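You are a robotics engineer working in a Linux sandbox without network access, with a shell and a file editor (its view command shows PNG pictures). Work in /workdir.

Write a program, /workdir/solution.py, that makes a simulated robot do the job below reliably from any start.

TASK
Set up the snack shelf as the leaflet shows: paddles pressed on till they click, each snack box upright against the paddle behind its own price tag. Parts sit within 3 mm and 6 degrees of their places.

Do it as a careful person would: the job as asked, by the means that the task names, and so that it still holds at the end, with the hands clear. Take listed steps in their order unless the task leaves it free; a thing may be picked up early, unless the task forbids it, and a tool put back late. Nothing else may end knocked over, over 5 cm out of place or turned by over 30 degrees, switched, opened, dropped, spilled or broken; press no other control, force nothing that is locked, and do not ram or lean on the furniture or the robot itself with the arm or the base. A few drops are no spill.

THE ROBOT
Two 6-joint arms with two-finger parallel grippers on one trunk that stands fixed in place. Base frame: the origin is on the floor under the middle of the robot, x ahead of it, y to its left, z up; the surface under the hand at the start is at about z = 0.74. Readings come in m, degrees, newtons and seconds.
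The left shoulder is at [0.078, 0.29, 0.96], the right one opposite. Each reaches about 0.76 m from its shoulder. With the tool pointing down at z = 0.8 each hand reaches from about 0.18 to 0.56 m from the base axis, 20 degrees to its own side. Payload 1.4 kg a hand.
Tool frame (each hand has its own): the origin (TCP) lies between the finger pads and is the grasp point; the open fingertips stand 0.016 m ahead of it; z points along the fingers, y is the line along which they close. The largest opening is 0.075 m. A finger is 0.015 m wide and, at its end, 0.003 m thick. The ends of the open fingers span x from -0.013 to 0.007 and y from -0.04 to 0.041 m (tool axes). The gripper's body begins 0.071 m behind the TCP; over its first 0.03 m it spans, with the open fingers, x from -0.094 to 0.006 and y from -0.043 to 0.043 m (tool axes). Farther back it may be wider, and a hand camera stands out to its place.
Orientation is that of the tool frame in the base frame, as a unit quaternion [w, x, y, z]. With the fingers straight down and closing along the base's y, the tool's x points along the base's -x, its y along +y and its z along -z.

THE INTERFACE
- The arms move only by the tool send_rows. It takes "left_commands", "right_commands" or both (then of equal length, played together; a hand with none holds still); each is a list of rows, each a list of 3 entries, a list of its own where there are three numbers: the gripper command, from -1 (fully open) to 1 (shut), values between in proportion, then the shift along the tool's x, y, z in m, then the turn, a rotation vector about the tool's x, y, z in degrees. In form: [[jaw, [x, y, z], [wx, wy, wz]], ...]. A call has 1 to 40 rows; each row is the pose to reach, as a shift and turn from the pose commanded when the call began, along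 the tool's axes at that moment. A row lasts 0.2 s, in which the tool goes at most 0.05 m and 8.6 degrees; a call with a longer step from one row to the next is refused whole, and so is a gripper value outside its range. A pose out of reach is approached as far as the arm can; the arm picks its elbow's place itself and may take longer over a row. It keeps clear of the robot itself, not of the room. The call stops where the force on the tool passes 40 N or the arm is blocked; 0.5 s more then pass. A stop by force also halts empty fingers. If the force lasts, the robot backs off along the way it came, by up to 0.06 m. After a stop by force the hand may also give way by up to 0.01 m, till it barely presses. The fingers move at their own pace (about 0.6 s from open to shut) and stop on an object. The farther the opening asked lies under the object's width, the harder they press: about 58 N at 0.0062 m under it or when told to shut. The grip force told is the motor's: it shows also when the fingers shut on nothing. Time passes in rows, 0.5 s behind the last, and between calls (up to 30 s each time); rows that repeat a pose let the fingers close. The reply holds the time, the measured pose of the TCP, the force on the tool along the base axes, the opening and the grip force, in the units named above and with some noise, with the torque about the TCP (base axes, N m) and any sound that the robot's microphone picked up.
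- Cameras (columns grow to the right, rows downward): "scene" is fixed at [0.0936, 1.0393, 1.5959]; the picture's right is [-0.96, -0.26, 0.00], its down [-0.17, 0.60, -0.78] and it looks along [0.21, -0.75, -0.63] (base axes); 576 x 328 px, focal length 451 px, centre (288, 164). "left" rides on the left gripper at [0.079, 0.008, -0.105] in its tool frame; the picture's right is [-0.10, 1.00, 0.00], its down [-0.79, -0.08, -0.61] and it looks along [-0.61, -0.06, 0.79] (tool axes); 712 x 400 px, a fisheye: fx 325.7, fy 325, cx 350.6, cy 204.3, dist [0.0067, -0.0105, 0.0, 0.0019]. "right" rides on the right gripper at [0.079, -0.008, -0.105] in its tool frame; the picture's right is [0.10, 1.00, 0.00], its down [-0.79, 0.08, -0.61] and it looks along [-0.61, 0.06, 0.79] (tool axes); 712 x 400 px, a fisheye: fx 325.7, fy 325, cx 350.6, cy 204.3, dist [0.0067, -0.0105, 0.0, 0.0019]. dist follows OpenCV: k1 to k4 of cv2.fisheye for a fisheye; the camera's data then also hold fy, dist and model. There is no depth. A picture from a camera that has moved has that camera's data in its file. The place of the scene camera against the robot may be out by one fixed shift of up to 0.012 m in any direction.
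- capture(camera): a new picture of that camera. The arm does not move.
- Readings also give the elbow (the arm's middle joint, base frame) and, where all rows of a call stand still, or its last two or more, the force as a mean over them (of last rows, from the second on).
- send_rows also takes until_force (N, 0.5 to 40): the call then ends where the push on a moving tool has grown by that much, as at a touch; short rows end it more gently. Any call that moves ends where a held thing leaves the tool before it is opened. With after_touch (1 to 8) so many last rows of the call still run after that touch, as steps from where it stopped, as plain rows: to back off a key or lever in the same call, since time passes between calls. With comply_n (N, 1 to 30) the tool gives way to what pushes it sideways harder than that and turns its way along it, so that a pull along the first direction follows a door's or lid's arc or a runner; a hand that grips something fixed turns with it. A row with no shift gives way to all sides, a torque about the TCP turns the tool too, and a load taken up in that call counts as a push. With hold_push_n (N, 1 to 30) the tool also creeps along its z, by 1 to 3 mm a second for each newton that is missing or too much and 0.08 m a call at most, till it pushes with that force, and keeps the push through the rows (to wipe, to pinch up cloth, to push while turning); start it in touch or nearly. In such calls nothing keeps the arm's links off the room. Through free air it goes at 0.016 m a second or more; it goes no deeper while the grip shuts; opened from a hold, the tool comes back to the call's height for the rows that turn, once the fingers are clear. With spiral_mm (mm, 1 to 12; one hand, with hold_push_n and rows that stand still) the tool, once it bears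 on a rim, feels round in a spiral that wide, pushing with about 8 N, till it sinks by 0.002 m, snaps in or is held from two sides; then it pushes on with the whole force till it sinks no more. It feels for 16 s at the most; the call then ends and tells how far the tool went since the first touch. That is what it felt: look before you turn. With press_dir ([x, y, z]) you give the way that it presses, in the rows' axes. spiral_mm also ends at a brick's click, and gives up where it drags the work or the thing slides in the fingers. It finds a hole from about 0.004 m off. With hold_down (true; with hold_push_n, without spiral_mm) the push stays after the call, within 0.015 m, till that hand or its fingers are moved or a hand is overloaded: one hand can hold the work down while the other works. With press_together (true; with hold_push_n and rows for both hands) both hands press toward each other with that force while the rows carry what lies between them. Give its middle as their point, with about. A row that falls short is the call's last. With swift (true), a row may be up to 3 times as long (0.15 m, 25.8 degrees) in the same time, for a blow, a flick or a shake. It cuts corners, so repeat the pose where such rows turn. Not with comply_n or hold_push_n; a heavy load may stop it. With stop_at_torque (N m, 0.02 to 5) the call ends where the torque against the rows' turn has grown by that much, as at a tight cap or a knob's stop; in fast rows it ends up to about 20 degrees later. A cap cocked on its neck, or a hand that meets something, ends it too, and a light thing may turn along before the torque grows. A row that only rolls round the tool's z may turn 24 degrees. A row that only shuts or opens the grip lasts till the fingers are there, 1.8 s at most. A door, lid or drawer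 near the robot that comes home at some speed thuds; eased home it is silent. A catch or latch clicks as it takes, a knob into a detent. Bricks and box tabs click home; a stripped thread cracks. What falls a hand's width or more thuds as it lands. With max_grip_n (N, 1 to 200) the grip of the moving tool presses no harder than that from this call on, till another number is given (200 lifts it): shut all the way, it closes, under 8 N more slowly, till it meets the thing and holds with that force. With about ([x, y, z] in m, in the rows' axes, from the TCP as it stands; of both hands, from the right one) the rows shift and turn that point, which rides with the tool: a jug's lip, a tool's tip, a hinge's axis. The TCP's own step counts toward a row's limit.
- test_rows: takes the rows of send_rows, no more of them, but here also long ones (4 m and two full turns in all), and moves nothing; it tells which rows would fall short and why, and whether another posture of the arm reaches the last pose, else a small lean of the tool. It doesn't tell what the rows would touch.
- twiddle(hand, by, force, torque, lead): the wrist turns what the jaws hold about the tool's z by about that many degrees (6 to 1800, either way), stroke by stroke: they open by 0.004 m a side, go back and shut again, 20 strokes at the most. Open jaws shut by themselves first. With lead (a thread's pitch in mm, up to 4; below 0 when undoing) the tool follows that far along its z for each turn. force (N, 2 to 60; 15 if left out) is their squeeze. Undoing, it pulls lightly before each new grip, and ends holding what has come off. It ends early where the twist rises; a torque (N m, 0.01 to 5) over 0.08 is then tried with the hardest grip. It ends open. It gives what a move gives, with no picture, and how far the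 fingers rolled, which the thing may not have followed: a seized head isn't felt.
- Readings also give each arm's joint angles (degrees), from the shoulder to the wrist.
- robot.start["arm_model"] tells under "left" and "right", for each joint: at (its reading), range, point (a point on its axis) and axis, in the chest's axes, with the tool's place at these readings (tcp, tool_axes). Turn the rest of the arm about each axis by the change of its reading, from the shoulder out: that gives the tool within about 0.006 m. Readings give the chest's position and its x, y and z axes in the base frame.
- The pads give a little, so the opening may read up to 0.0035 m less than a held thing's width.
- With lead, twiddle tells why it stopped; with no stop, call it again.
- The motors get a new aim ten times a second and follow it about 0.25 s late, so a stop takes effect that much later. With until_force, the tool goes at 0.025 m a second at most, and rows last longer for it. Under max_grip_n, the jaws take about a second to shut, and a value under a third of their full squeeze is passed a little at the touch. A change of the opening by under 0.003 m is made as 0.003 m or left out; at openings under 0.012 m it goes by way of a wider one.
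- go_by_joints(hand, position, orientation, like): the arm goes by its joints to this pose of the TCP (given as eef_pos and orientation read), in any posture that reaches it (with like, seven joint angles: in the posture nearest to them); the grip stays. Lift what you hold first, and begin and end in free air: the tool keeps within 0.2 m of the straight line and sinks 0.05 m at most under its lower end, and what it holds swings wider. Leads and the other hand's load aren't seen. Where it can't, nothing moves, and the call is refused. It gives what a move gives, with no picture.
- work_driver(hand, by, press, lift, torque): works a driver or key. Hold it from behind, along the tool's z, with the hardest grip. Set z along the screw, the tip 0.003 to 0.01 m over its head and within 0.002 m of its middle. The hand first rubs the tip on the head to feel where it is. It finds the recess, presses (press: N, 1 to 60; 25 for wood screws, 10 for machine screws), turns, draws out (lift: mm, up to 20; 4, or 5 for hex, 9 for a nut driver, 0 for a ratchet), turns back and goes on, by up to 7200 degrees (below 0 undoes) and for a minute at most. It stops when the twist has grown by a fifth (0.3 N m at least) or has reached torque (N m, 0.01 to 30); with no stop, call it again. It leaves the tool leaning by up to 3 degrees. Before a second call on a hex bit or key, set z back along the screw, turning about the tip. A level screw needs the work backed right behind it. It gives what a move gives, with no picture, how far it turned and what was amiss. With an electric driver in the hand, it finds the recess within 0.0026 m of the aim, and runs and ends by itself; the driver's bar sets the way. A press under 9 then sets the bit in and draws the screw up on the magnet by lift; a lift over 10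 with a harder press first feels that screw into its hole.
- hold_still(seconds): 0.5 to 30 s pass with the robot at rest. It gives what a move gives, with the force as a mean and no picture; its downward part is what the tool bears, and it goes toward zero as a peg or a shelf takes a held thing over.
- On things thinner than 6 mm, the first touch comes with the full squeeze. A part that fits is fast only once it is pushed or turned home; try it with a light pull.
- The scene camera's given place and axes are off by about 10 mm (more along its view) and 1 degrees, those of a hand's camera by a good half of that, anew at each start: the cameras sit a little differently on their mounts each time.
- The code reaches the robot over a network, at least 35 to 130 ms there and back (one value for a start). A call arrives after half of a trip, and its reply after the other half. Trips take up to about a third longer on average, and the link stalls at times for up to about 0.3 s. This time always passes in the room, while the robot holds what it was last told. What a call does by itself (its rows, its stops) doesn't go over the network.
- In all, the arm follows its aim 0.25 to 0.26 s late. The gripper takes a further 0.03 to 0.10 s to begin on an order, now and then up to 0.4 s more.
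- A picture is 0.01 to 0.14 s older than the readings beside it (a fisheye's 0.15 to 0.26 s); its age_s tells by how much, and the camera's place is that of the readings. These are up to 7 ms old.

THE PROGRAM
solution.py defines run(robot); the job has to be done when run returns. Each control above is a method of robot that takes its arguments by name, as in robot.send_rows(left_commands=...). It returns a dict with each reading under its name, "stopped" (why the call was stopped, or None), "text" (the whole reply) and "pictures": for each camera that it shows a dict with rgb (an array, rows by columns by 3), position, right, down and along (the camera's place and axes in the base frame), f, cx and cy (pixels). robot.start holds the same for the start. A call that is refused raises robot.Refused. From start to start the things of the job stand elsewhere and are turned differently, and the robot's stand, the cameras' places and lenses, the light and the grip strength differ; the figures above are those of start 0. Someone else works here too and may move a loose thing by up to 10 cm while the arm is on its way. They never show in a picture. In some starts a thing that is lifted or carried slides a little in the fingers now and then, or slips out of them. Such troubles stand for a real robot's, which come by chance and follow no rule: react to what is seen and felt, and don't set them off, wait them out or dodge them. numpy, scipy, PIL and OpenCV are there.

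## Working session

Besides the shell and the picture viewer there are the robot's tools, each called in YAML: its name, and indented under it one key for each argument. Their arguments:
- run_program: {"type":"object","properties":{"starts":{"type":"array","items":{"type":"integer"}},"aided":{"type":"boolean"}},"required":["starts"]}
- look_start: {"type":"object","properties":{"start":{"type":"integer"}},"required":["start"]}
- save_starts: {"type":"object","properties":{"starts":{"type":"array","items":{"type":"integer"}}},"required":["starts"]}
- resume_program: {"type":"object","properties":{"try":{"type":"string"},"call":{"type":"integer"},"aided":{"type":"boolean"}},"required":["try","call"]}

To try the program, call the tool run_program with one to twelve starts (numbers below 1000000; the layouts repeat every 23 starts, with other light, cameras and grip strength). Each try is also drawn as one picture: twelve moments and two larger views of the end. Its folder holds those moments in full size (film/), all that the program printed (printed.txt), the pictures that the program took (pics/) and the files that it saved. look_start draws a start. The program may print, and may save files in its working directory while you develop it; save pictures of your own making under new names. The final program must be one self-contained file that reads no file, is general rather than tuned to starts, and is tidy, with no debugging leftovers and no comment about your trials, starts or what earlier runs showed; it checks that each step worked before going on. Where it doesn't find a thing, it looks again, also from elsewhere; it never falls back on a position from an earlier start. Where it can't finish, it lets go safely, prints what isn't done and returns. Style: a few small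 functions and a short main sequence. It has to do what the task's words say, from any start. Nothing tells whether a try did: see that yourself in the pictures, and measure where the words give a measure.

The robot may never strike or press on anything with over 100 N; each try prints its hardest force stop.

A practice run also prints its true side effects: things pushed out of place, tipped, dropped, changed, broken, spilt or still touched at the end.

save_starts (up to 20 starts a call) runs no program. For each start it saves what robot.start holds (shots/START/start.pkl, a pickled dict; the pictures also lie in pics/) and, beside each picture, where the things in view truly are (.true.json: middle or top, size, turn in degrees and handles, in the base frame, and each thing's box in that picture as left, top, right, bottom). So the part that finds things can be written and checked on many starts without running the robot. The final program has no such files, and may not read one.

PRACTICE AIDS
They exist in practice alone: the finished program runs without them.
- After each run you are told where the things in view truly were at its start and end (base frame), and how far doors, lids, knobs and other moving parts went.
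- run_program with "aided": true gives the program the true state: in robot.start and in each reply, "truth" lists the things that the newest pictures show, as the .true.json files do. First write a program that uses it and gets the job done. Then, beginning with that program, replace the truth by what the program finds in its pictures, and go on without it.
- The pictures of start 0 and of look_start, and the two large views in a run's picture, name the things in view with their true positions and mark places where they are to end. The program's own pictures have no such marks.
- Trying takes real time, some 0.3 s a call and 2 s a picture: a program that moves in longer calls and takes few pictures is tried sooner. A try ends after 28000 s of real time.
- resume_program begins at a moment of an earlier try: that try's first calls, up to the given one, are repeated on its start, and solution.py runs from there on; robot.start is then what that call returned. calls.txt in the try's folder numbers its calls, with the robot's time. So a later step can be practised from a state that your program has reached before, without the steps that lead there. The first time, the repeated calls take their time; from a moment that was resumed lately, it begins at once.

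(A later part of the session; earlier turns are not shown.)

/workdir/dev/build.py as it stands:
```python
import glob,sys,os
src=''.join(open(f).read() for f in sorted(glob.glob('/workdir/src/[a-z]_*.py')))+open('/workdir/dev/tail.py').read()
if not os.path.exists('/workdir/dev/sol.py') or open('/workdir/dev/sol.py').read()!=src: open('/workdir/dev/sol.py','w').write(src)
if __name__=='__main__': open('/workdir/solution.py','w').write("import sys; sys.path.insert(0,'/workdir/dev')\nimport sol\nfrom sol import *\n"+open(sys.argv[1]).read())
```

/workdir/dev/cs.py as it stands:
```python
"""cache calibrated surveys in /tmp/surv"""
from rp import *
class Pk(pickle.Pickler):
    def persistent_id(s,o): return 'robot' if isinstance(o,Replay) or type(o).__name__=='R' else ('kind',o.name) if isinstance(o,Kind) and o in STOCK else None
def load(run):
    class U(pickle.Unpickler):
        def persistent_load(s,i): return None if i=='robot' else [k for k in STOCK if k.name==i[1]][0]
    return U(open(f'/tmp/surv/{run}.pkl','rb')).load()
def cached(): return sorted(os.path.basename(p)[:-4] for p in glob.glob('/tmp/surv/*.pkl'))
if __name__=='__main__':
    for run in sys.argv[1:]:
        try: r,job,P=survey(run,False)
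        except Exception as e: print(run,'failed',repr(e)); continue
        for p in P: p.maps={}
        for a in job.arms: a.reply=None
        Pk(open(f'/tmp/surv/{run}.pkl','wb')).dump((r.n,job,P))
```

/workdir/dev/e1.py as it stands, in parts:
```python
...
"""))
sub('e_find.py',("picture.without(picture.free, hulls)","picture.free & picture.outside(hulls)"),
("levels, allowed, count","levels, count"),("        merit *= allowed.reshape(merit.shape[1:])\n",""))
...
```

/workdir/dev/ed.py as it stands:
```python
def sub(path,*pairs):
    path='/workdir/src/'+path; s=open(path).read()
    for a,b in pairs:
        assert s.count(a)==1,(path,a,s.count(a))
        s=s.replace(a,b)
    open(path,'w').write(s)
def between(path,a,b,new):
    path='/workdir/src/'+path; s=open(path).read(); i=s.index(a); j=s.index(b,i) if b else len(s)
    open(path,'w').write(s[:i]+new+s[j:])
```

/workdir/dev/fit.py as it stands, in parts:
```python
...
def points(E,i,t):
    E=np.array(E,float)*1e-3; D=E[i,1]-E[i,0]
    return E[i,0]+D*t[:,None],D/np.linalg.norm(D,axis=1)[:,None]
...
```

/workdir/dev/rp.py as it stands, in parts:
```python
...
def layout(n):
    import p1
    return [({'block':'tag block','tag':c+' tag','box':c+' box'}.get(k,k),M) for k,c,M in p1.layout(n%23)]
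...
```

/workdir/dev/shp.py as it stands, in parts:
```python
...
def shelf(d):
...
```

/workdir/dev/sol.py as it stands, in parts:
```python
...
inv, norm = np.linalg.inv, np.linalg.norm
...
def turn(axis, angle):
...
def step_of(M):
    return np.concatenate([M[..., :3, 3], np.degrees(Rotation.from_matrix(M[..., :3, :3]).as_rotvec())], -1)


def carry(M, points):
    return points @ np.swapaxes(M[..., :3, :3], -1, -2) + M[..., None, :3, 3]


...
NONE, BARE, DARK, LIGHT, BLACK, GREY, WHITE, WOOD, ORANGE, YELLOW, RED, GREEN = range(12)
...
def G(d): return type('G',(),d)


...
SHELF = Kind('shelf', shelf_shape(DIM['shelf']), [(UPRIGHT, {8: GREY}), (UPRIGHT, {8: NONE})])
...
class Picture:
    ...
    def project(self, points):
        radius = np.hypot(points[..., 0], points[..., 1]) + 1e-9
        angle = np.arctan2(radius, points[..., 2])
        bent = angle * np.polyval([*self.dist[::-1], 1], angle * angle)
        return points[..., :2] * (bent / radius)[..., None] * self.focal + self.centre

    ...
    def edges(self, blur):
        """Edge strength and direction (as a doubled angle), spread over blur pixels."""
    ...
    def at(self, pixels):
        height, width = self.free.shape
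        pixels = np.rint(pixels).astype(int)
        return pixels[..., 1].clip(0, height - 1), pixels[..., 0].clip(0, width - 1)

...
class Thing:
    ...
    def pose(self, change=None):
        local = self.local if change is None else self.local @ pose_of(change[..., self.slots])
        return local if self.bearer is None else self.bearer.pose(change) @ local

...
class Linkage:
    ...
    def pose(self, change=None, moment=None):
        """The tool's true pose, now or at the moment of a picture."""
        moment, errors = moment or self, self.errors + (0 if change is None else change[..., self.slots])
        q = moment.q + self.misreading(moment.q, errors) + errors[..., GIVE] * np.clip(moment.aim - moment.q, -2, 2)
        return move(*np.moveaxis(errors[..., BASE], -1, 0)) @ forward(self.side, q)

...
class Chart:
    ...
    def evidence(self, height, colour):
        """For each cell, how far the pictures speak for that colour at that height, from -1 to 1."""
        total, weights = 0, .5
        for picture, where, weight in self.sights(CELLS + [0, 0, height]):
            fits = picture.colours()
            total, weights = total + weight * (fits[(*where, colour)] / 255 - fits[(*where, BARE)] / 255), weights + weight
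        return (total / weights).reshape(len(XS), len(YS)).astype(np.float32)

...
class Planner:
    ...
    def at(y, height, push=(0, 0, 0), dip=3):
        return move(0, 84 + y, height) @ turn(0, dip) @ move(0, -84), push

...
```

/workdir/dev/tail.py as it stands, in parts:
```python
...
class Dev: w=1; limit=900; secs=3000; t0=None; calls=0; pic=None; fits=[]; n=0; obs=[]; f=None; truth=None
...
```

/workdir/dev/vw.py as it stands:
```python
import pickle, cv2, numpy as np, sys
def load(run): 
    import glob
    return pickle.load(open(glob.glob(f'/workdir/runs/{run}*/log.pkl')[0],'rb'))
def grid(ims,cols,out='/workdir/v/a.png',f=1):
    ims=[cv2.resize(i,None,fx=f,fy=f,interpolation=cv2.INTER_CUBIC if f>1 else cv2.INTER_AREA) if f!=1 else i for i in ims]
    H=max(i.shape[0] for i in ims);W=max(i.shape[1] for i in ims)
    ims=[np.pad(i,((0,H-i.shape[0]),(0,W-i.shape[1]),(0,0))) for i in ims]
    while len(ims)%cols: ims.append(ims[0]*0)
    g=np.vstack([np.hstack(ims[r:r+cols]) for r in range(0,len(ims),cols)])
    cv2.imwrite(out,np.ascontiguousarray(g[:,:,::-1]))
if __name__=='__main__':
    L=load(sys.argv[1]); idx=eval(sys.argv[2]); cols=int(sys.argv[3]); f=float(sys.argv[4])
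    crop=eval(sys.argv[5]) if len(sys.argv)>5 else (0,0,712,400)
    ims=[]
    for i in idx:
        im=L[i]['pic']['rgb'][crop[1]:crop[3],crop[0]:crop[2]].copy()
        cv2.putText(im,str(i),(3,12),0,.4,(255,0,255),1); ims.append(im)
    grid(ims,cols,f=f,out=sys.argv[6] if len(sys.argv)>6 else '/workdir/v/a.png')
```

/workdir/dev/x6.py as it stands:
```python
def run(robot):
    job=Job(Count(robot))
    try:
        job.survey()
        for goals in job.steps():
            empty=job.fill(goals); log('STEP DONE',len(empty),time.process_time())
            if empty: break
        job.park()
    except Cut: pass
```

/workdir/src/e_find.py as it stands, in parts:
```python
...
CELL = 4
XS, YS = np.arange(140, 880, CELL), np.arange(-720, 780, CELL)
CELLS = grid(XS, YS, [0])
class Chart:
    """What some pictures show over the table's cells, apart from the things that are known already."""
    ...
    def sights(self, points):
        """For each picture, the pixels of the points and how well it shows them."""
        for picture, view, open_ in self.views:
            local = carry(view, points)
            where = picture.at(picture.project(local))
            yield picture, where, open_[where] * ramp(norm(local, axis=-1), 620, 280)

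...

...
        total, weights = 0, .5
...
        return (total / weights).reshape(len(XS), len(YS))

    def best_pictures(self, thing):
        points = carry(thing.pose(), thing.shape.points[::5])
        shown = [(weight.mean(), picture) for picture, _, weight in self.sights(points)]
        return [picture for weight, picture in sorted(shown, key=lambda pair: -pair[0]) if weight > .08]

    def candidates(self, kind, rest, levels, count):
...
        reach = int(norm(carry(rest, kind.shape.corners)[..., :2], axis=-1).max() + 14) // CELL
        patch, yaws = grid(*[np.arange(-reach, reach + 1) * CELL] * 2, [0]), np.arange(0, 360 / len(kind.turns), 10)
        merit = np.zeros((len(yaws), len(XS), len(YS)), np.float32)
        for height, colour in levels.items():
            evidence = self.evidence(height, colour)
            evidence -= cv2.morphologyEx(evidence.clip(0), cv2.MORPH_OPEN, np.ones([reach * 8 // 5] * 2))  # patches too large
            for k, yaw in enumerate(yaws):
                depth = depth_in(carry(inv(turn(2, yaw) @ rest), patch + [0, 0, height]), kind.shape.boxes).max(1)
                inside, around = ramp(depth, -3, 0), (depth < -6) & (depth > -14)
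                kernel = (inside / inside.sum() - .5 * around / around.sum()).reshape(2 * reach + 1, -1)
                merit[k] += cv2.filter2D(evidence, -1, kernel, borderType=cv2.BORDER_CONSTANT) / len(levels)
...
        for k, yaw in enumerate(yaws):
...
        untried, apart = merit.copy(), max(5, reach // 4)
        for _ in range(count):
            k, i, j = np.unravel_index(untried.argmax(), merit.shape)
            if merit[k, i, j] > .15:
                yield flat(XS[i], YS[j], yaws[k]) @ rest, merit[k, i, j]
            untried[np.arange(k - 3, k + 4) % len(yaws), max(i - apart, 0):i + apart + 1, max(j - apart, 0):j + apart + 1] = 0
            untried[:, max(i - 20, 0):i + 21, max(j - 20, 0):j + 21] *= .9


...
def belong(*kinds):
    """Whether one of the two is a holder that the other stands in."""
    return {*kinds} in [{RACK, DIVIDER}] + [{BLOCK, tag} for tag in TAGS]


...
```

```bash
cd /workdir; cat > /tmp/e.py <<'E'
from ed import *
sub('e_find.py',('''    def best_pictures(self''','''    def ridges(self, height):
        """For each cell, the level edge that the pictures agree on at that height: its strength, and its direction doubled."""
        total, weights = 0, .5
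        for (picture, where, weight), (_, view, _) in zip(self.sights(CELLS + [0, 0, height]), self.views):
            pixels = picture.project(carry(view, CELLS + [0, 0, height])).reshape(len(XS), len(YS), 2) @ [1, 1j]
            field = picture.edges(3)[where].astype(np.float32) @ [1, 1j]
            x, y = [(slope.ravel() * np.sqrt(field).conj()).real for slope in np.gradient(pixels)]
            total, weights = total - weight * abs(field) * (x + 1j * y) ** 2 / (x * x + y * y + 1e-9), weights + weight
        return (total / weights).reshape(len(XS), len(YS))

    def best_pictures(self'''),
('''"""The likeliest poses by colour alone, each with its merit."""''','''"""The likeliest poses by its colours and its top edges, each with its merit."""'''),
("""        untried, apart = merit.copy()""","""        points, along = carry(rest, kind.shape.points), kind.shape.along @ rest[:3, :3].T
        top = (points[:, 2] > points[:, 2].max() - .5) & (abs(along[:, 2]) < .1)
        ridges = self.ridges(points[:, 2].max())
        for k, yaw in enumerate(yaws):
            kernel, spin = np.zeros((2 * reach + 1,) * 2, complex), np.exp(1j * np.radians(yaw))
            cells = np.rint(carry(turn(2, yaw), points[top])[:, :2] / CELL).astype(int) + reach
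            np.add.at(kernel, tuple(cells.T), (spin * (along[top] @ [1, 1j, 0])) ** 2 / top.sum())
            merit[k] += Dev.w * sum(cv2.filter2D(part(ridges), -1, part(kernel), borderType=cv2.BORDER_CONSTANT) for part in (np.real, np.imag))
        untried, apart = merit.copy()"""))
E
dev/py /tmp/e.py; sed -i 's/class Dev: limit/class Dev: w=1; limit/' dev/tail.py; dev/py build.py x6.py; cat > dev/rk.py <<'E'
"""rank of the true pose among the candidates"""
from cs import *
def truthful(n,job,upto):
    tr=layout(n); G=job.shelf.pose()@inv([M for k,M in tr if k=='shelf'][0]); out=[]
    for k,ts in job.stock.items():
        Ms=[G@M for kk,M in tr if kk==k.name]
        if k is upto: return Ms
        if k is not SHELF:
            for t,M in zip(ts,Ms): t.local=M; t.known=True
if __name__=='__main__':
  for run in cached()[int(sys.argv[3])::2]:
    o=run
    for kind in eval(sys.argv[1]):
        n,job,P=load(run) if o==run else (n,job,P)
        Ms=truthful(n,job,kind); chart=Chart(P,[t for t in job.world.things if not belong(kind,t.kind)])
        for Dev.w in eval(sys.argv[2]):
            o+=' |'
            C=[list(chart.candidates(kind,rest,levels,30)) if any(abs(M[2,2]-rest[2,2])<.5 for M in Ms) else [] for rest,levels in kind.rests]
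            for M in Ms:
                hit=[(i,m) for c in C for i,(p,m) in enumerate(c) for e in [step_of(inv(p)@M@kind.turns)] if ((norm(e[:,:3],axis=1)<16)&(norm(e[:,3:],axis=1)<17)).any()]
                o+=f' {hit[0][0]}:{hit[0][1]*100:.0f}' if hit else ' --'
    print(o,flush=True)
E
(dev/py rk.py "[DIVIDER,PADDLE]" "[0,1]" 0 > /tmp/a.txt & dev/py rk.py "[DIVIDER,PADDLE]" "[0,1]" 1 >/tmp/b.txt; wait); cat /tmp/a.txt /tmp/b.txt
```

```text
028_start13 | 0:59 6:50 | 0:160 2:137 | 0:80 2:71 1:75 | 1:120 4:109 0:121
028_start5 | 1:63 0:64 | 1:152 0:154 | 1:77 0:85 2:77 | 2:114 0:130 1:122
029_start11 | 0:54 4:45 | 3:117 1:129 | 0:47 -- 27:21 | 12:65 -- --
029_start7 | 1:53 0:56 | 1:116 0:128 | 1:78 0:72 0:89 | 1:103 0:114 0:123
030_start1 | 0:57 1:55 | 0:142 1:129 | 2:72 1:81 0:87 | 1:129 2:131 0:134
030_start6 | 0:58 12:40 | 0:134 1:121 | 2:43 0:66 10:29 | 8:78 0:103 28:58
031_start13 | 0:57 5:51 | 0:159 2:137 | 0:80 2:70 1:75 | 1:121 4:109 0:125
031_start7 | 3:52 0:55 | 1:115 0:126 | 1:77 0:72 0:90 | 1:102 0:113 0:122
028_start2 | 0:52 5:39 | 0:137 1:114 | 1:68 0:71 0:68 | 1:104 0:109 0:91
029_start1 | 1:56 0:56 | 0:142 1:129 | 2:73 1:81 0:87 | 1:128 2:127 0:133
029_start3 | 0:55 6:39 | 0:152 7:111 | 1:46 0:49 4:34 | 6:84 2:88 13:65
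030_start0 | 0:62 2:58 | 0:139 1:131 | 0:88 0:85 1:78 | 0:115 1:131 0:131
030_start13 | 0:58 5:50 | 0:161 2:141 | 0:80 2:74 1:75 | 1:120 5:106 0:123
031_start11 | 0:51 4:43 | 9:120 1:127 | 0:49 -- -- | 6:70 -- --
031_start3 | 0:55 5:42 | 0:153 3:113 | 1:47 0:50 4:35 | 6:83 2:90 14:65
031_start9 | 0:69 1:63 | 0:167 1:149 | 0:93 1:87 0:85 | 1:119 0:125 0:128
Traceback (most recent call last):
  File "/workdir/dev/rk.py", line 14, in <module>
    n,job,P=load(run) if o==run else (n,job,P)
            ~~~~^^^^^
  File "/workdir/dev/cs.py", line 8, in load
    return U(open(f'/tmp/surv/{run}.pkl','rb')).load()
           ~~~~~~~~~~~~~~~~~~~~~~~~~~~~~~~~~~~~~~~~~^^
EOFError: Ran out of input
```

```bash
cd /workdir; rm /tmp/surv/2.pkl; cat > /tmp/t.py <<'E'
from rk import *
ims=[]
for run in '031_start11','030_start6':
    n,job,P=load(run); Ms=truthful(n,job,PADDLE); chart=Chart(P,job.world.things)
    e=sum(chart.evidence(h,WHITE) for h in(12,40,66))/3; r=abs(chart.ridges(75))
    C=list(chart.candidates(PADDLE,*PADDLE.rests[0],20))
    for m in (e*127+127,r*400):
        im=cv2.cvtColor(cv2.resize(m.clip(0,255).astype(np.uint8),None,fx=1.7,fy=1.7),cv2.COLOR_GRAY2RGB)
        px=lambda M:(int((M[1,3]-YS[0])/4*1.7),int((M[0,3]-XS[0])/4*1.7))
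        for M in Ms: cv2.circle(im,px(M),18,(0,255,0),1)
        for p,_ in C: cv2.circle(im,px(p),2,(255,0,0),-1)
        ims.append(im)
from vw import grid as G
G(ims,2,f=1)
E
dev/py /tmp/t.py
```

```text
(no output)
```

View /workdir/v/a.png

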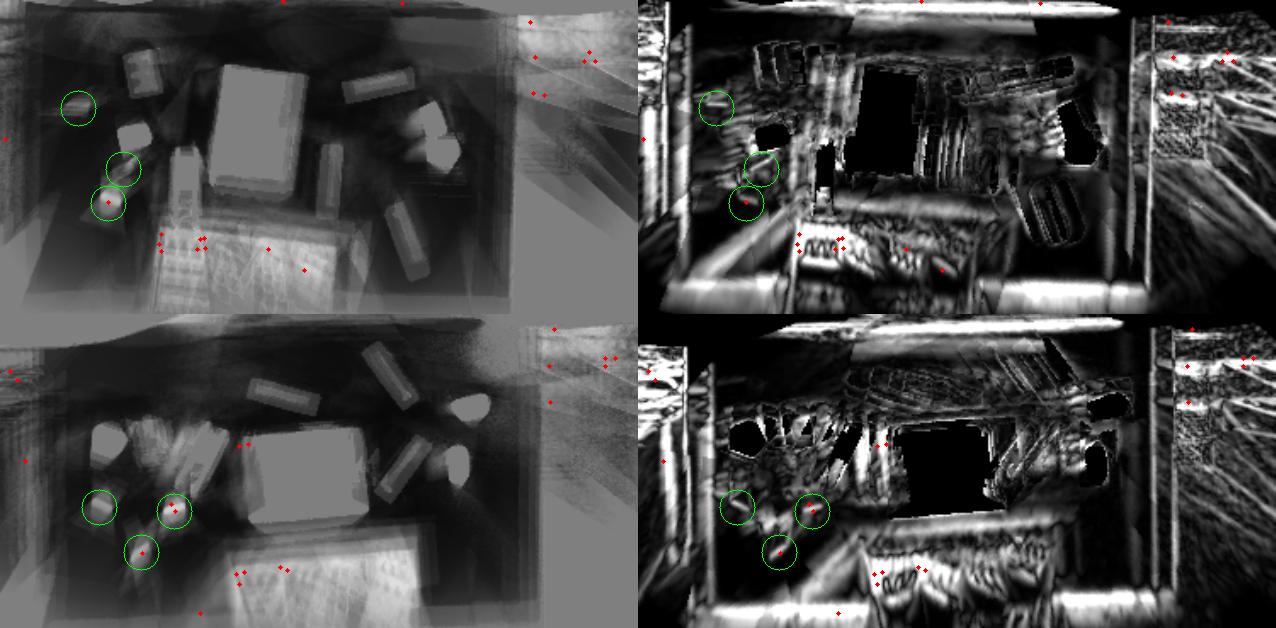

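```bash
cd /workdir; cat > /tmp/e.py <<'E'
from ed import *
sub('e_find.py',('''    def best_pictures(self''','''    def table(self):
        """The cells within the outline of the bare table."""
        bare = cv2.morphologyEx((self.evidence(0, NONE) < -.45).astype(np.uint8), cv2.MORPH_OPEN, np.ones((5, 5)))
        patches = sorted(cv2.findContours(bare, cv2.RETR_EXTERNAL, cv2.CHAIN_APPROX_SIMPLE)[0], key=cv2.contourArea)
        large = [patch for patch in patches if cv2.contourArea(patch) > .2 * cv2.contourArea(patches[-1])]
        return cv2.fillConvexPoly(0 * bare, cv2.convexHull(np.vstack(large)), 1) > 0 if large else bare == 0

    def best_pictures(self'''),
("""        untried, apart = merit.copy()""","""        merit *= np.where(self.table(), 1, .4)
        untried, apart = merit.copy()"""))
E
dev/py /tmp/e.py; dev/py build.py x6.py; sed -i "s/        if k is not SHELF:/        if k is LEAFLET:\n            if not ts[0].known: find(job.world,ts,P,1)\n        elif k is not SHELF:/; s/def truthful(n,job,upto)/def truthful(n,job,upto,P)/; s/truthful(n,job,kind)/truthful(n,job,kind,P)/" dev/rk.py;  (dev/py rk.py "[DIVIDER,PADDLE]" "[0,.5,1]" 0 > /tmp/a.txt & dev/py rk.py "[DIVIDER,PADDLE]" "[0,.5,1]" 1 >/tmp/b.txt; wait); cat /tmp/a.txt /tmp/b.txt
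```

```text
028_start13 | 0:59 1:50 | 0:111 2:93 | 0:163 2:140 | 0:81 2:73 1:76 | 0:105 2:92 1:100 | 0:129 2:114 1:125
028_start5 | 0:62 1:61 | 0:105 1:105 | 0:152 1:149 | 2:76 0:80 1:76 | 2:93 0:103 1:94 | 2:111 0:125 1:117
029_start11 | 0:54 2:46 | 2:79 1:86 | 2:114 12:108 | 0:47 -- 6:20 | 0:55 16:31 2:37 | 2:65 19:48 10:54
029_start7 | 1:52 0:53 | 1:80 2:74 | -- 2:103 | 1:75 0:66 0:87 | 1:86 0:85 0:105 | 1:98 0:104 0:122
030_start1 | 0:59 1:56 | 0:102 1:91 | 0:146 1:128 | 2:73 1:83 0:86 | 1:100 0:109 2:108 | 1:128 0:135 2:129
030_start6 | 0:57 2:39 | 0:95 1:79 | 0:133 1:119 | 1:45 0:65 5:29 | 1:62 0:83 3:44 | 1:79 0:102 9:60
031_start13 | 0:56 1:51 | 0:109 2:94 | 0:162 2:138 | 0:80 2:73 1:76 | 0:104 2:91 1:102 | 0:129 2:114 1:128
031_start7 | 1:51 0:56 | 1:90 2:77 | 0:130 2:108 | 1:77 0:72 0:91 | 1:89 0:90 0:108 | 1:102 0:109 0:125
028_start2 | 0:53 2:38 | 0:94 1:74 | 0:139 1:113 | 1:68 0:72 0:67 | 1:85 0:91 0:79 | 1:103 0:111 0:91
029_start1 | 0:58 1:57 | 0:102 1:94 | 0:146 1:130 | 2:72 1:83 0:87 | 1:98 2:108 0:109 | 1:126 0:133 2:132
029_start3 | 0:55 6:39 | 0:103 3:75 | 0:152 7:111 | 1:46 0:49 4:34 | 1:64 0:66 6:50 | 5:84 2:88 11:65
030_start0 | 0:62 1:59 | 0:104 1:95 | 0:146 1:131 | 0:89 0:87 1:79 | 0:102 0:109 1:104 | 0:115 0:132 1:131
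030_start13 | 0:58 1:51 | 0:111 1:97 | 0:164 1:142 | 0:80 2:70 1:76 | 0:104 2:87 1:102 | 0:129 4:109 1:128
031_start11 | 0:53 1:45 | 4:79 1:89 | 6:111 1:133 | 0:50 -- 7:19 | 0:60 11:31 2:35 | 0:71 24:49 11:52
031_start3 | 0:54 3:37 | 0:104 3:75 | 0:154 3:114 | 1:45 0:50 3:34 | 1:64 0:67 3:50 | 2:85 0:87 8:65
031_start9 | 0:68 1:61 | 0:113 1:106 | 0:162 1:151 | 0:92 1:88 0:84 | 0:107 1:107 0:106 | 1:122 0:128 0:128
```

```bash
cd /workdir && wc -l src/* dev/tail.py && ls
```

```text
      0 src/__pycache__
    131 src/a_geo.py
    174 src/b_shape.py
    189 src/c_see.py
    210 src/d_world.py
    138 src/e_find.py
    216 src/f_arm.py
    132 src/g_plan.py
    353 src/h_job.py
     65 dev/tail.py
   1608 totalwc: src/__pycache__: Is a directory
```

```bash
cd /workdir && cat src/a_geo.py src/b_shape.py
```

```text
"""Sets up the snack shelf: tracks, paddles, dividers, price tags and boxes, in the leaflet's order.

Lengths are in mm and angles in degrees. The world frame is the base frame raised to the table top.
A thing's own frame has its origin under its middle, x along its width and y toward its back.
"""
import contextlib
import copy
import itertools

import cv2
import numpy as np
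from scipy.spatial.transform import Rotation

inv, norm = np.linalg.inv, np.linalg.norm
TABLE = 740
SIDE = {'left': 1, 'right': -1}


# ---------------------------------------------------------------- poses

def move(x=0, y=0, z=0):
    x, y, z = np.broadcast_arrays(x, y, z)
    M = np.tile(np.eye(4), x.shape + (1, 1))
    M[..., :3, 3] = np.stack([x, y, z], -1)
    return M


def turn(axis, angle):
    a = np.radians(angle)
    i, j = (axis + 1) % 3, (axis + 2) % 3
    M = np.tile(np.eye(4), np.shape(a) + (1, 1))
    M[..., i, i] = M[..., j, j] = np.cos(a)
    M[..., j, i], M[..., i, j] = np.sin(a), -np.sin(a)
    return M


def pose_of(step):
    """The pose that a step (shift, rotation vector) stands for."""
    step = np.asarray(step, float)
    M = move(*np.moveaxis(step[..., :3], -1, 0))
    M[..., :3, :3] = Rotation.from_rotvec(np.radians(step[..., 3:])).as_matrix()
    return M


def step_of(M):
    return np.concatenate([M[..., :3, 3], np.degrees(Rotation.from_matrix(M[..., :3, :3]).as_rotvec())], -1)


def carry(M, points):
    return points @ np.swapaxes(M[..., :3, :3], -1, -2) + M[..., None, :3, 3]


def flat(x, y, yaw):
    return move(x, y) @ turn(2, yaw)


def yaw_of(M):
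    return np.degrees(np.arctan2(M[..., 1, 0], M[..., 0, 0]))


def unit(v):
    return v / (norm(v, axis=-1, keepdims=True) + 1e-12)


def ramp(value, low, high):
    return np.clip((value - low) / (high - low), 0, 1)


def grid(*axes):
    return np.array(list(itertools.product(*axes)), float)


# ---------------------------------------------------------------- kinematics

LOW, HIGH = np.array([-143, -83, 7, -83, 7, -113]), np.array([168, 113, 170, 83, 173, 113])
DOWN = turn(1, 180)


def links(side, q):
    """The frames of shoulder, elbow, wrist and tool at joint angles q."""
    q = np.moveaxis(q, -1, 0)
    shoulder = move(60, 300 * side, 220) @ turn(2, -side * q[0]) @ move(20) @ turn(1, q[1])
    elbow = shoulder @ move(z=264) @ turn(1, q[2] - 90)
    wrist = elbow @ move(245, 0, 60) @ turn(1, q[3] - 90)
    tool = wrist @ move(z=-74) @ turn(0, side * (q[4] - 90)) @ turn(2, side * q[5]) @ move(-44, 0, -166.3) @ DOWN
    return shoulder, elbow, wrist, tool


def forward(side, q):
    return links(side, q)[3]


def backward(side, M):
    """Joint angles for the tool pose M; out of reach the arm comes out stretched."""
    x, z = M[..., :3, 0], M[..., :3, 2]
    centre = M[..., :3, 3] - 166.3 * z - 44 * x - [60, 300 * side, 220]
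    out = unit(centre * [1, 1, 0])
    across = np.cross([0, 0, 1], out)
    dip = np.arctan2((z * out).sum(-1), z[..., 2]) % (2 * np.pi)
    axis = out * np.cos(dip)[..., None] - np.sin(dip)[..., None] * [0, 0, 1]
    swing = np.arcsin(np.clip((z * across).sum(-1), -1, 1))
    roll = np.arctan2((x * np.cross(z, axis)).sum(-1), (x * axis).sum(-1))
    r, h = (centre * out).sum(-1) - 20 - 74 * np.sin(dip), centre[..., 2] - 74 * np.cos(dip)
    upper, fore = 264, np.hypot(245, 60)
    bend = np.arccos(np.clip((r * r + h * h - upper ** 2 - fore ** 2) / (2 * upper * fore), -1, 1))
    shoulder = np.arctan2(r, h) - np.arctan2(fore * np.sin(bend), upper + fore * np.cos(bend))
    elbow = bend + np.arctan2(60, 245)
    heading = np.arctan2(out[..., 1], out[..., 0])
    return np.degrees(np.stack([-side * heading, shoulder, elbow, dip - shoulder - elbow,
                                np.pi / 2 + side * swing, -side * roll], -1))


def room(q):
    """Degrees left to the nearest joint limit or to the stretched arm."""
    return np.minimum(np.minimum(q - LOW, HIGH - q).min(-1), np.minimum((q[..., 2] - 26) / 2, 80 - q[..., 3]))


def tool_at(point, yaw=0, pitch=0):
    """The tool at point, leaning by pitch from straight down toward the heading yaw."""
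    return move(*point) @ turn(2, yaw) @ turn(1, -pitch) @ DOWN


def hand_balls(side, opening):
    """Balls (centre, radius) that stand for the fingers, the gripper, the wrist and the camera, in the tool frame."""
    edges = np.array([[(7, 0, 13), (7, 0, -57)], [(7, 3, 13), (7, 8, -14)], [(7, 9, -17), (7, 24, -57)], [(-4, 0, 13), (-47, 0, -33)],
                      [(-4, 3, 13), (-47, 12, -33)], [(2, 0, 13), (-30, 0, -57)], [(-47, 5, -33), (-88, 8, -57)]])
    along = np.array([0, .08, .18, .3, .45, .62, .8, 1])[:, None, None]
    finger = np.pad((edges[:, 0] + along * (edges[:, 1] - edges[:, 0])).reshape(-1, 3) + [0, opening / 2, 0], ((0, 0), (0, 1)))
    body = grid((-82, -63, -44, -25, -6), (-31, -10, 10, 31), [-70], [13])
    others = [(-44, 0, -105, 36), (-44, 0, -166, 55), (85, 8 * side, -114, 18), (55, 4 * side, -110, 10), (25, 0, -105, 12)]
    return np.vstack([finger, finger * [1, -1, 1, 1], body, others])


# ---------------------------------------------------------------- what the things look like

NONE, BARE, DARK, LIGHT, BLACK, GREY, WHITE, WOOD, ORANGE, YELLOW, RED, GREEN = range(12)


def rect(a0, a1, b0, b1):
    return [(a0, b0), (a1, b0), (a1, b1), (a0, b1)]


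def arc(a, b, radius, angles):
    return [(a + radius * np.cos(t), b + radius * np.sin(t)) for t in np.radians(angles)]


def prism(outline, low, high, colour, axis=2, crease=0., rounding=.5):
    """Edges as (start, end, one face's normal, the other's, (colour, weight as a crease, rounding))."""
    corners = np.array(outline, float)
    sides = np.roll(corners, -1, 0) - corners
    normals = np.insert(unit(sides[:, ::-1] * [1, -1]), axis, 0, 1)
    up, look, edges = np.eye(3)[axis], (colour, crease, rounding), []
    for i, (a, b) in enumerate(zip(np.insert(corners, axis, 0, 1), np.insert(corners + sides, axis, 0, 1))):
        edges += [(a + up * low, b + up * low, normals[i], -up, look),
                  (a + up * high, b + up * high, normals[i], up, look),
                  (a + up * low, a + up * high, normals[i], normals[i - 1], look)]
    return edges


def block(box, colour, **more):
    return prism(rect(*box[:4]), *box[4:], colour, **more)


def mark(outline, level, colour, axis=2, side=1):
    """The outline of a hole or a print on a face."""
    return [(a, b, out, np.eye(3)[axis] * side, (colour, -1, 0))
            for a, b, out, _, _ in prism(outline, level, level, colour, axis)[::3]]


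class Shape:
    """Solid boxes, and points along the edges that a camera can see."""

    def __init__(self, boxes, edges, spacing=2.5, like=None):
        self.boxes = np.array(boxes, float).reshape(-1, 3, 2)
        self.corners = np.array([grid(*box) for box in self.boxes])
        edges = np.array(edges, float)
        counts = np.maximum(1, norm(edges[:, 1] - edges[:, 0], axis=1) // spacing).astype(int)
        self.counts = counts = like.counts if like else counts
        start, end, first, second, look = np.repeat(edges, counts, 0).transpose(1, 0, 2)
        points = start + (end - start) * np.concatenate([(np.arange(n) + .5) / n for n in counts])[:, None]
        a, b, c = [depth_in(points + .2 * way, self.boxes).max(1) > 0
                   for way in (first - second, second - first, first + second)]
        self.real = real = like.real if like else (look[:, 1] < 0) | ~((a | b) & ~c | a & b)
        self.points, self.along = points[real], unit(end - start)[real]
        self.first, self.second = first[real], second[real]
        self.colour, self.crease, self.rounding = look[real, 0].astype(int), look[real, 1], look[real, 2]

    def outline(self, eye, pick=slice(None)):
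        """Edge points as seen from eye: where they are, the way out of the thing, weight and colour."""
        points, first, second, crease = self.points[pick], self.first[pick], self.second[pick], self.crease[pick]
        sight = unit(eye[..., None, :] - points)
        one, two, painted = (sight * first).sum(-1), (sight * second).sum(-1), crease < 0
        corner = np.where(painted[:, None], first, first + second)
        out = unit(np.cross(self.along[pick], sight))
        out *= np.sign((out * corner).sum(-1, keepdims=True))
        rim = (one * two < 0) & ~painted
        weight = np.where(painted, two > .25, np.where(rim, 1, (one > 0) * crease))
        points = points + self.rounding[pick, None] * np.where(rim[..., None], out - corner, -.3 * corner)
        return points, out, weight, self.colour[pick] * (rim | painted)


def depth_in(points, boxes):
    """How deep each point lies in each box; negative outside."""
    return np.minimum(points[..., None, :] - boxes[..., 0], boxes[..., 1] - points[..., None, :]).min(-1)


LANES, GUIDES = (-90, 0, 90), (-45, 45)
DIM = dict(
    shelf=dict(W=136.85,Y0=-94,Y1=93.8,H=70,sw=25.64,s0=-89.53,s1=-84.53,zr=30,yr=-79.8,zs=39.9,zf=12.5,ws=133.8,wy=89.6,go=5.22,gy=82.7,gz=49,fy=-72.4,fz=33.4,lw=12.1,l0=11.9,l1=26.9,pr=4.2,pz=15,yf=-57,yb=35,zb=2.4),
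    track=dict(w=21,y0=-80,y1=80,h=13.5,tw=10.3,t0=59.5,t1=69,H=30,r=.6,hr=4.9,hf=-62.2,hb=30.4,l0=10.75,l1=13.27,ly0=-78,ly1=50.6,rt=1),
    paddle=dict(w=27,y0=-13,y1=-8.7,H=75,sw=16.5,y2=13,sh=24,r=1,z0=0,ow=10.5,o0=-2.5,o1=6.5),
    divider=dict(t=1.5,l=84,H=62,R=14,r=.5),
    leaflet=dict(w=212,d=162,H=281,z=2,y=0),
    tag=dict(w=25,d=2,H=34,r=.5), box=dict(w=33,d=18,H=95,r=.7), block=dict(w=34,d=48,H=14,r=1), rack=dict(w=35,d=60,H=20,r=1,h=4,i=42))
def G(d): return type('G',(),d)


def shelf_shape(d, **k):
    g=G(d); W=g.W
    boxes = [(-W,W,g.Y0,g.Y1,g.zb,g.zf),(-W,W,g.Y0,g.yr,g.zb,g.zr),(-W,W,g.wy,g.Y1,g.zb,g.H),(-W,-g.ws,g.yr,g.wy,g.zb,g.zs),(g.ws,W,g.yr,g.wy,g.zb,g.zs)]
    edges = [edge for box in boxes for edge in block(box, NONE)]
    for x in GUIDES:
        for box in (x-g.go,x+g.go,g.gy,g.wy,g.zf,g.gz),(x-g.go,x+g.go,g.yr,g.fy,g.zf,g.fz):
            boxes.append(box)
            edges += [edge for edge in block(box, DARK, rounding=0) if edge[0][0] == edge[1][0]]
    for x in LANES:
        edges += mark(rect(x-g.sw,x+g.sw,g.s0,g.s1), g.zr, DARK)
        edges += mark(rect(x-g.lw,x+g.lw,g.l0,g.l1), g.Y0, LIGHT, 1, -1)
        for y in g.yf, g.yb:
            edges += prism(arc(x, y, g.pr, range(0, 360, 45)), g.zf, g.pz, NONE, rounding=0)
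    return Shape(boxes, edges, **k)


def track_shape(d, **k):
    g=G(d); body, tongue = (-g.w,g.w,g.y0,g.y1,0,g.h),(-g.tw,g.tw,g.t0,g.t1,g.h-1,g.H)
    edges = block(body, DARK, rounding=g.r) + block(tongue, ORANGE, rounding=g.rt)
    for y in g.hf, g.hb:
        edges += mark(arc(0, y, g.hr, range(0, 360, 36)), g.h, DARK)
    edges += mark(rect(g.l0,g.l1,g.ly0,g.ly1), g.h, LIGHT) + mark(rect(-g.l1,-g.l0,g.ly0,g.ly1), g.h, LIGHT)
    return Shape([body, tongue], edges, **k)


def paddle_shape(d, **k):
    g=G(d); plate, socket = (-g.w,g.w,g.y0,g.y1,g.z0,g.H),(-g.sw,g.sw,g.y1-1,g.y2,0,g.sh)
    edges = block(plate, WHITE, rounding=g.r) + block(socket, WHITE, crease=.5, rounding=g.r)
    return Shape([plate, socket], edges, **k)


def divider_shape(d, **k):
    g=G(d); outline = [(-g.l,0),(g.l,0)] + arc(g.l-g.R,g.H-g.R,g.R,(0,30,60,90)) + arc(g.R-g.l,g.H-g.R,g.R,(90,120,150,180))
    return Shape([(-g.t,g.t,-g.l,g.l,0,g.H-8),(-g.t,g.t,-g.l+8,g.l-8,0,g.H)], prism(outline,-g.t,g.t,WHITE,0,rounding=g.r), **k)


def leaflet_shape(d, **k):
    g=G(d); lean = move(0, g.y, g.z) @ turn(0, np.degrees(np.arctan2(g.H, g.d)))
    edges = [(*carry(lean, np.array([a, b])), lean[:3, :3] @ out, lean[:3, :3] @ face, look)
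             for a, b, out, face, look in mark(rect(-g.w, g.w, 0, np.hypot(g.d, g.H)), 0, WHITE)]
    return Shape([(-g.w, g.w, g.d * t, g.d + 10, 0, g.H * t) for t in np.linspace(.04, 1, 9)], edges, 6, **k)


def rack_shape(d, **k):
    g=G(d); boxes = [(-g.w,g.w,-g.d,g.d,0,g.h),(-g.w,g.w,-g.d,-g.i,0,g.H),(-g.w,g.w,g.i,g.d,0,g.H)]
    return Shape(boxes, [edge for box in boxes for edge in block(box, WOOD, rounding=g.r)], **k)


def plain_shape(d, colour, crease, **k):
    g=G(d); box = (-g.w,g.w,-g.d,g.d,0,g.H)
    return Shape([box], block(box, colour, crease=crease, rounding=g.r), **k)


def grips(axis, width, points, spare, cost=0):
    """Ways to close on this width along an axis of a thing, from all sides: (tool pose, width, opening, cost)."""
    across = [turn(2, 90), np.eye(4), turn(0, 90)][axis]
    return [(move(*point) @ across @ turn(2, flip) @ turn(1, tilt) @ move(-2, 0, -8), width, min(75, width + spare), cost)
            for point in points for flip in (0, 180) for tilt in np.arange(0, 360, 7.5)]


class Kind:
    """A kind of thing: its shape, the ways it rests with the colour at some heights, and the ways to grip it."""

    def __init__(self, name, shape, rests, ways=(), force=0, turns=(0,)):
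        self.name, self.shape, self.rests, self.force, self.turns = name, shape, rests, force, turn(2, turns)
        if ways:
            self.grips, self.widths, self.openings, self.costs = map(np.array, zip(*ways))


UPRIGHT, FACE_DOWN = np.eye(4), move(0, 37.5, 13) @ turn(0, 90)
COLOURS = {'yellow': YELLOW, 'red': RED, 'green': GREEN}
SHELF = Kind('shelf', shelf_shape(DIM['shelf']), [(UPRIGHT, {8: GREY}), (UPRIGHT, {8: NONE})])
LEAFLET = Kind('leaflet', leaflet_shape(DIM['leaflet']), [(UPRIGHT, {8: WHITE})])
RACK = Kind('rack', rack_shape(DIM['rack']), [(UPRIGHT, {3: WOOD, 18: WOOD})], turns=(0, 180))
BLOCK = Kind('tag block', plain_shape(DIM['block'], WOOD, 0), [(UPRIGHT, {12: WOOD})], turns=(0, 180))
HOLDERS = RACK, BLOCK
TRACK = Kind('track', track_shape(DIM['track']), [(UPRIGHT, {10: BLACK, 24: ORANGE})],
             [way for y in (-60, -35, -12, 12, 35, 60) for way in grips(0, 42, [(0, y, 11)], 18, (y / 50) ** 2)]
             + grips(1, 9, [(0, 64, 27.5)], 14, 4), 200)
PADDLE = Kind('paddle', paddle_shape(DIM['paddle']), [(UPRIGHT, {12: WHITE, 40: WHITE, 66: WHITE}), (FACE_DOWN, {3: WHITE, 20: WHITE})],
              grips(0, 54, [(0, -11, 40), (0, -11, 58)], 18) + grips(0, 54, [(0, -11, 66)], 9, 1.5) + grips(1, 4, [(0, -11, 58)], 20)
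              + grips(0, 33, [(0, 3, 12)], 16, .5) + grips(2, 24, [(0, 4, 12)], 20, 1), 200)
DIVIDER = Kind('divider', divider_shape(DIM['divider']), [(move(z=4), {38: WHITE, 58: WHITE})],
               [way for y in (-60, -30, 0, 30, 60) for way in grips(0, 3, [(0, y, 46)], 20, (y / 45) ** 2)], 200, (0, 180))
TAGS = [Kind(name + ' tag', plain_shape(DIM['tag'], colour, 0), [(move(z=4), {22: colour, 33: colour})],
             grips(0, 50, [(0, 0, 29)], 18) + grips(1, 4, [(0, 0, 29)], 16, 3), 20, (0, 180)) for name, colour in COLOURS.items()]
BOXES = [Kind(name + ' box', plain_shape(DIM['box'], colour, .5), [(UPRIGHT, {60: colour, 90: colour})],
              grips(0, 66, [(0, 0, 74)], 9) + grips(1, 36, [(0, 0, 87)], 16, 1), 10, (0, 180)) for name, colour in COLOURS.items()]
```

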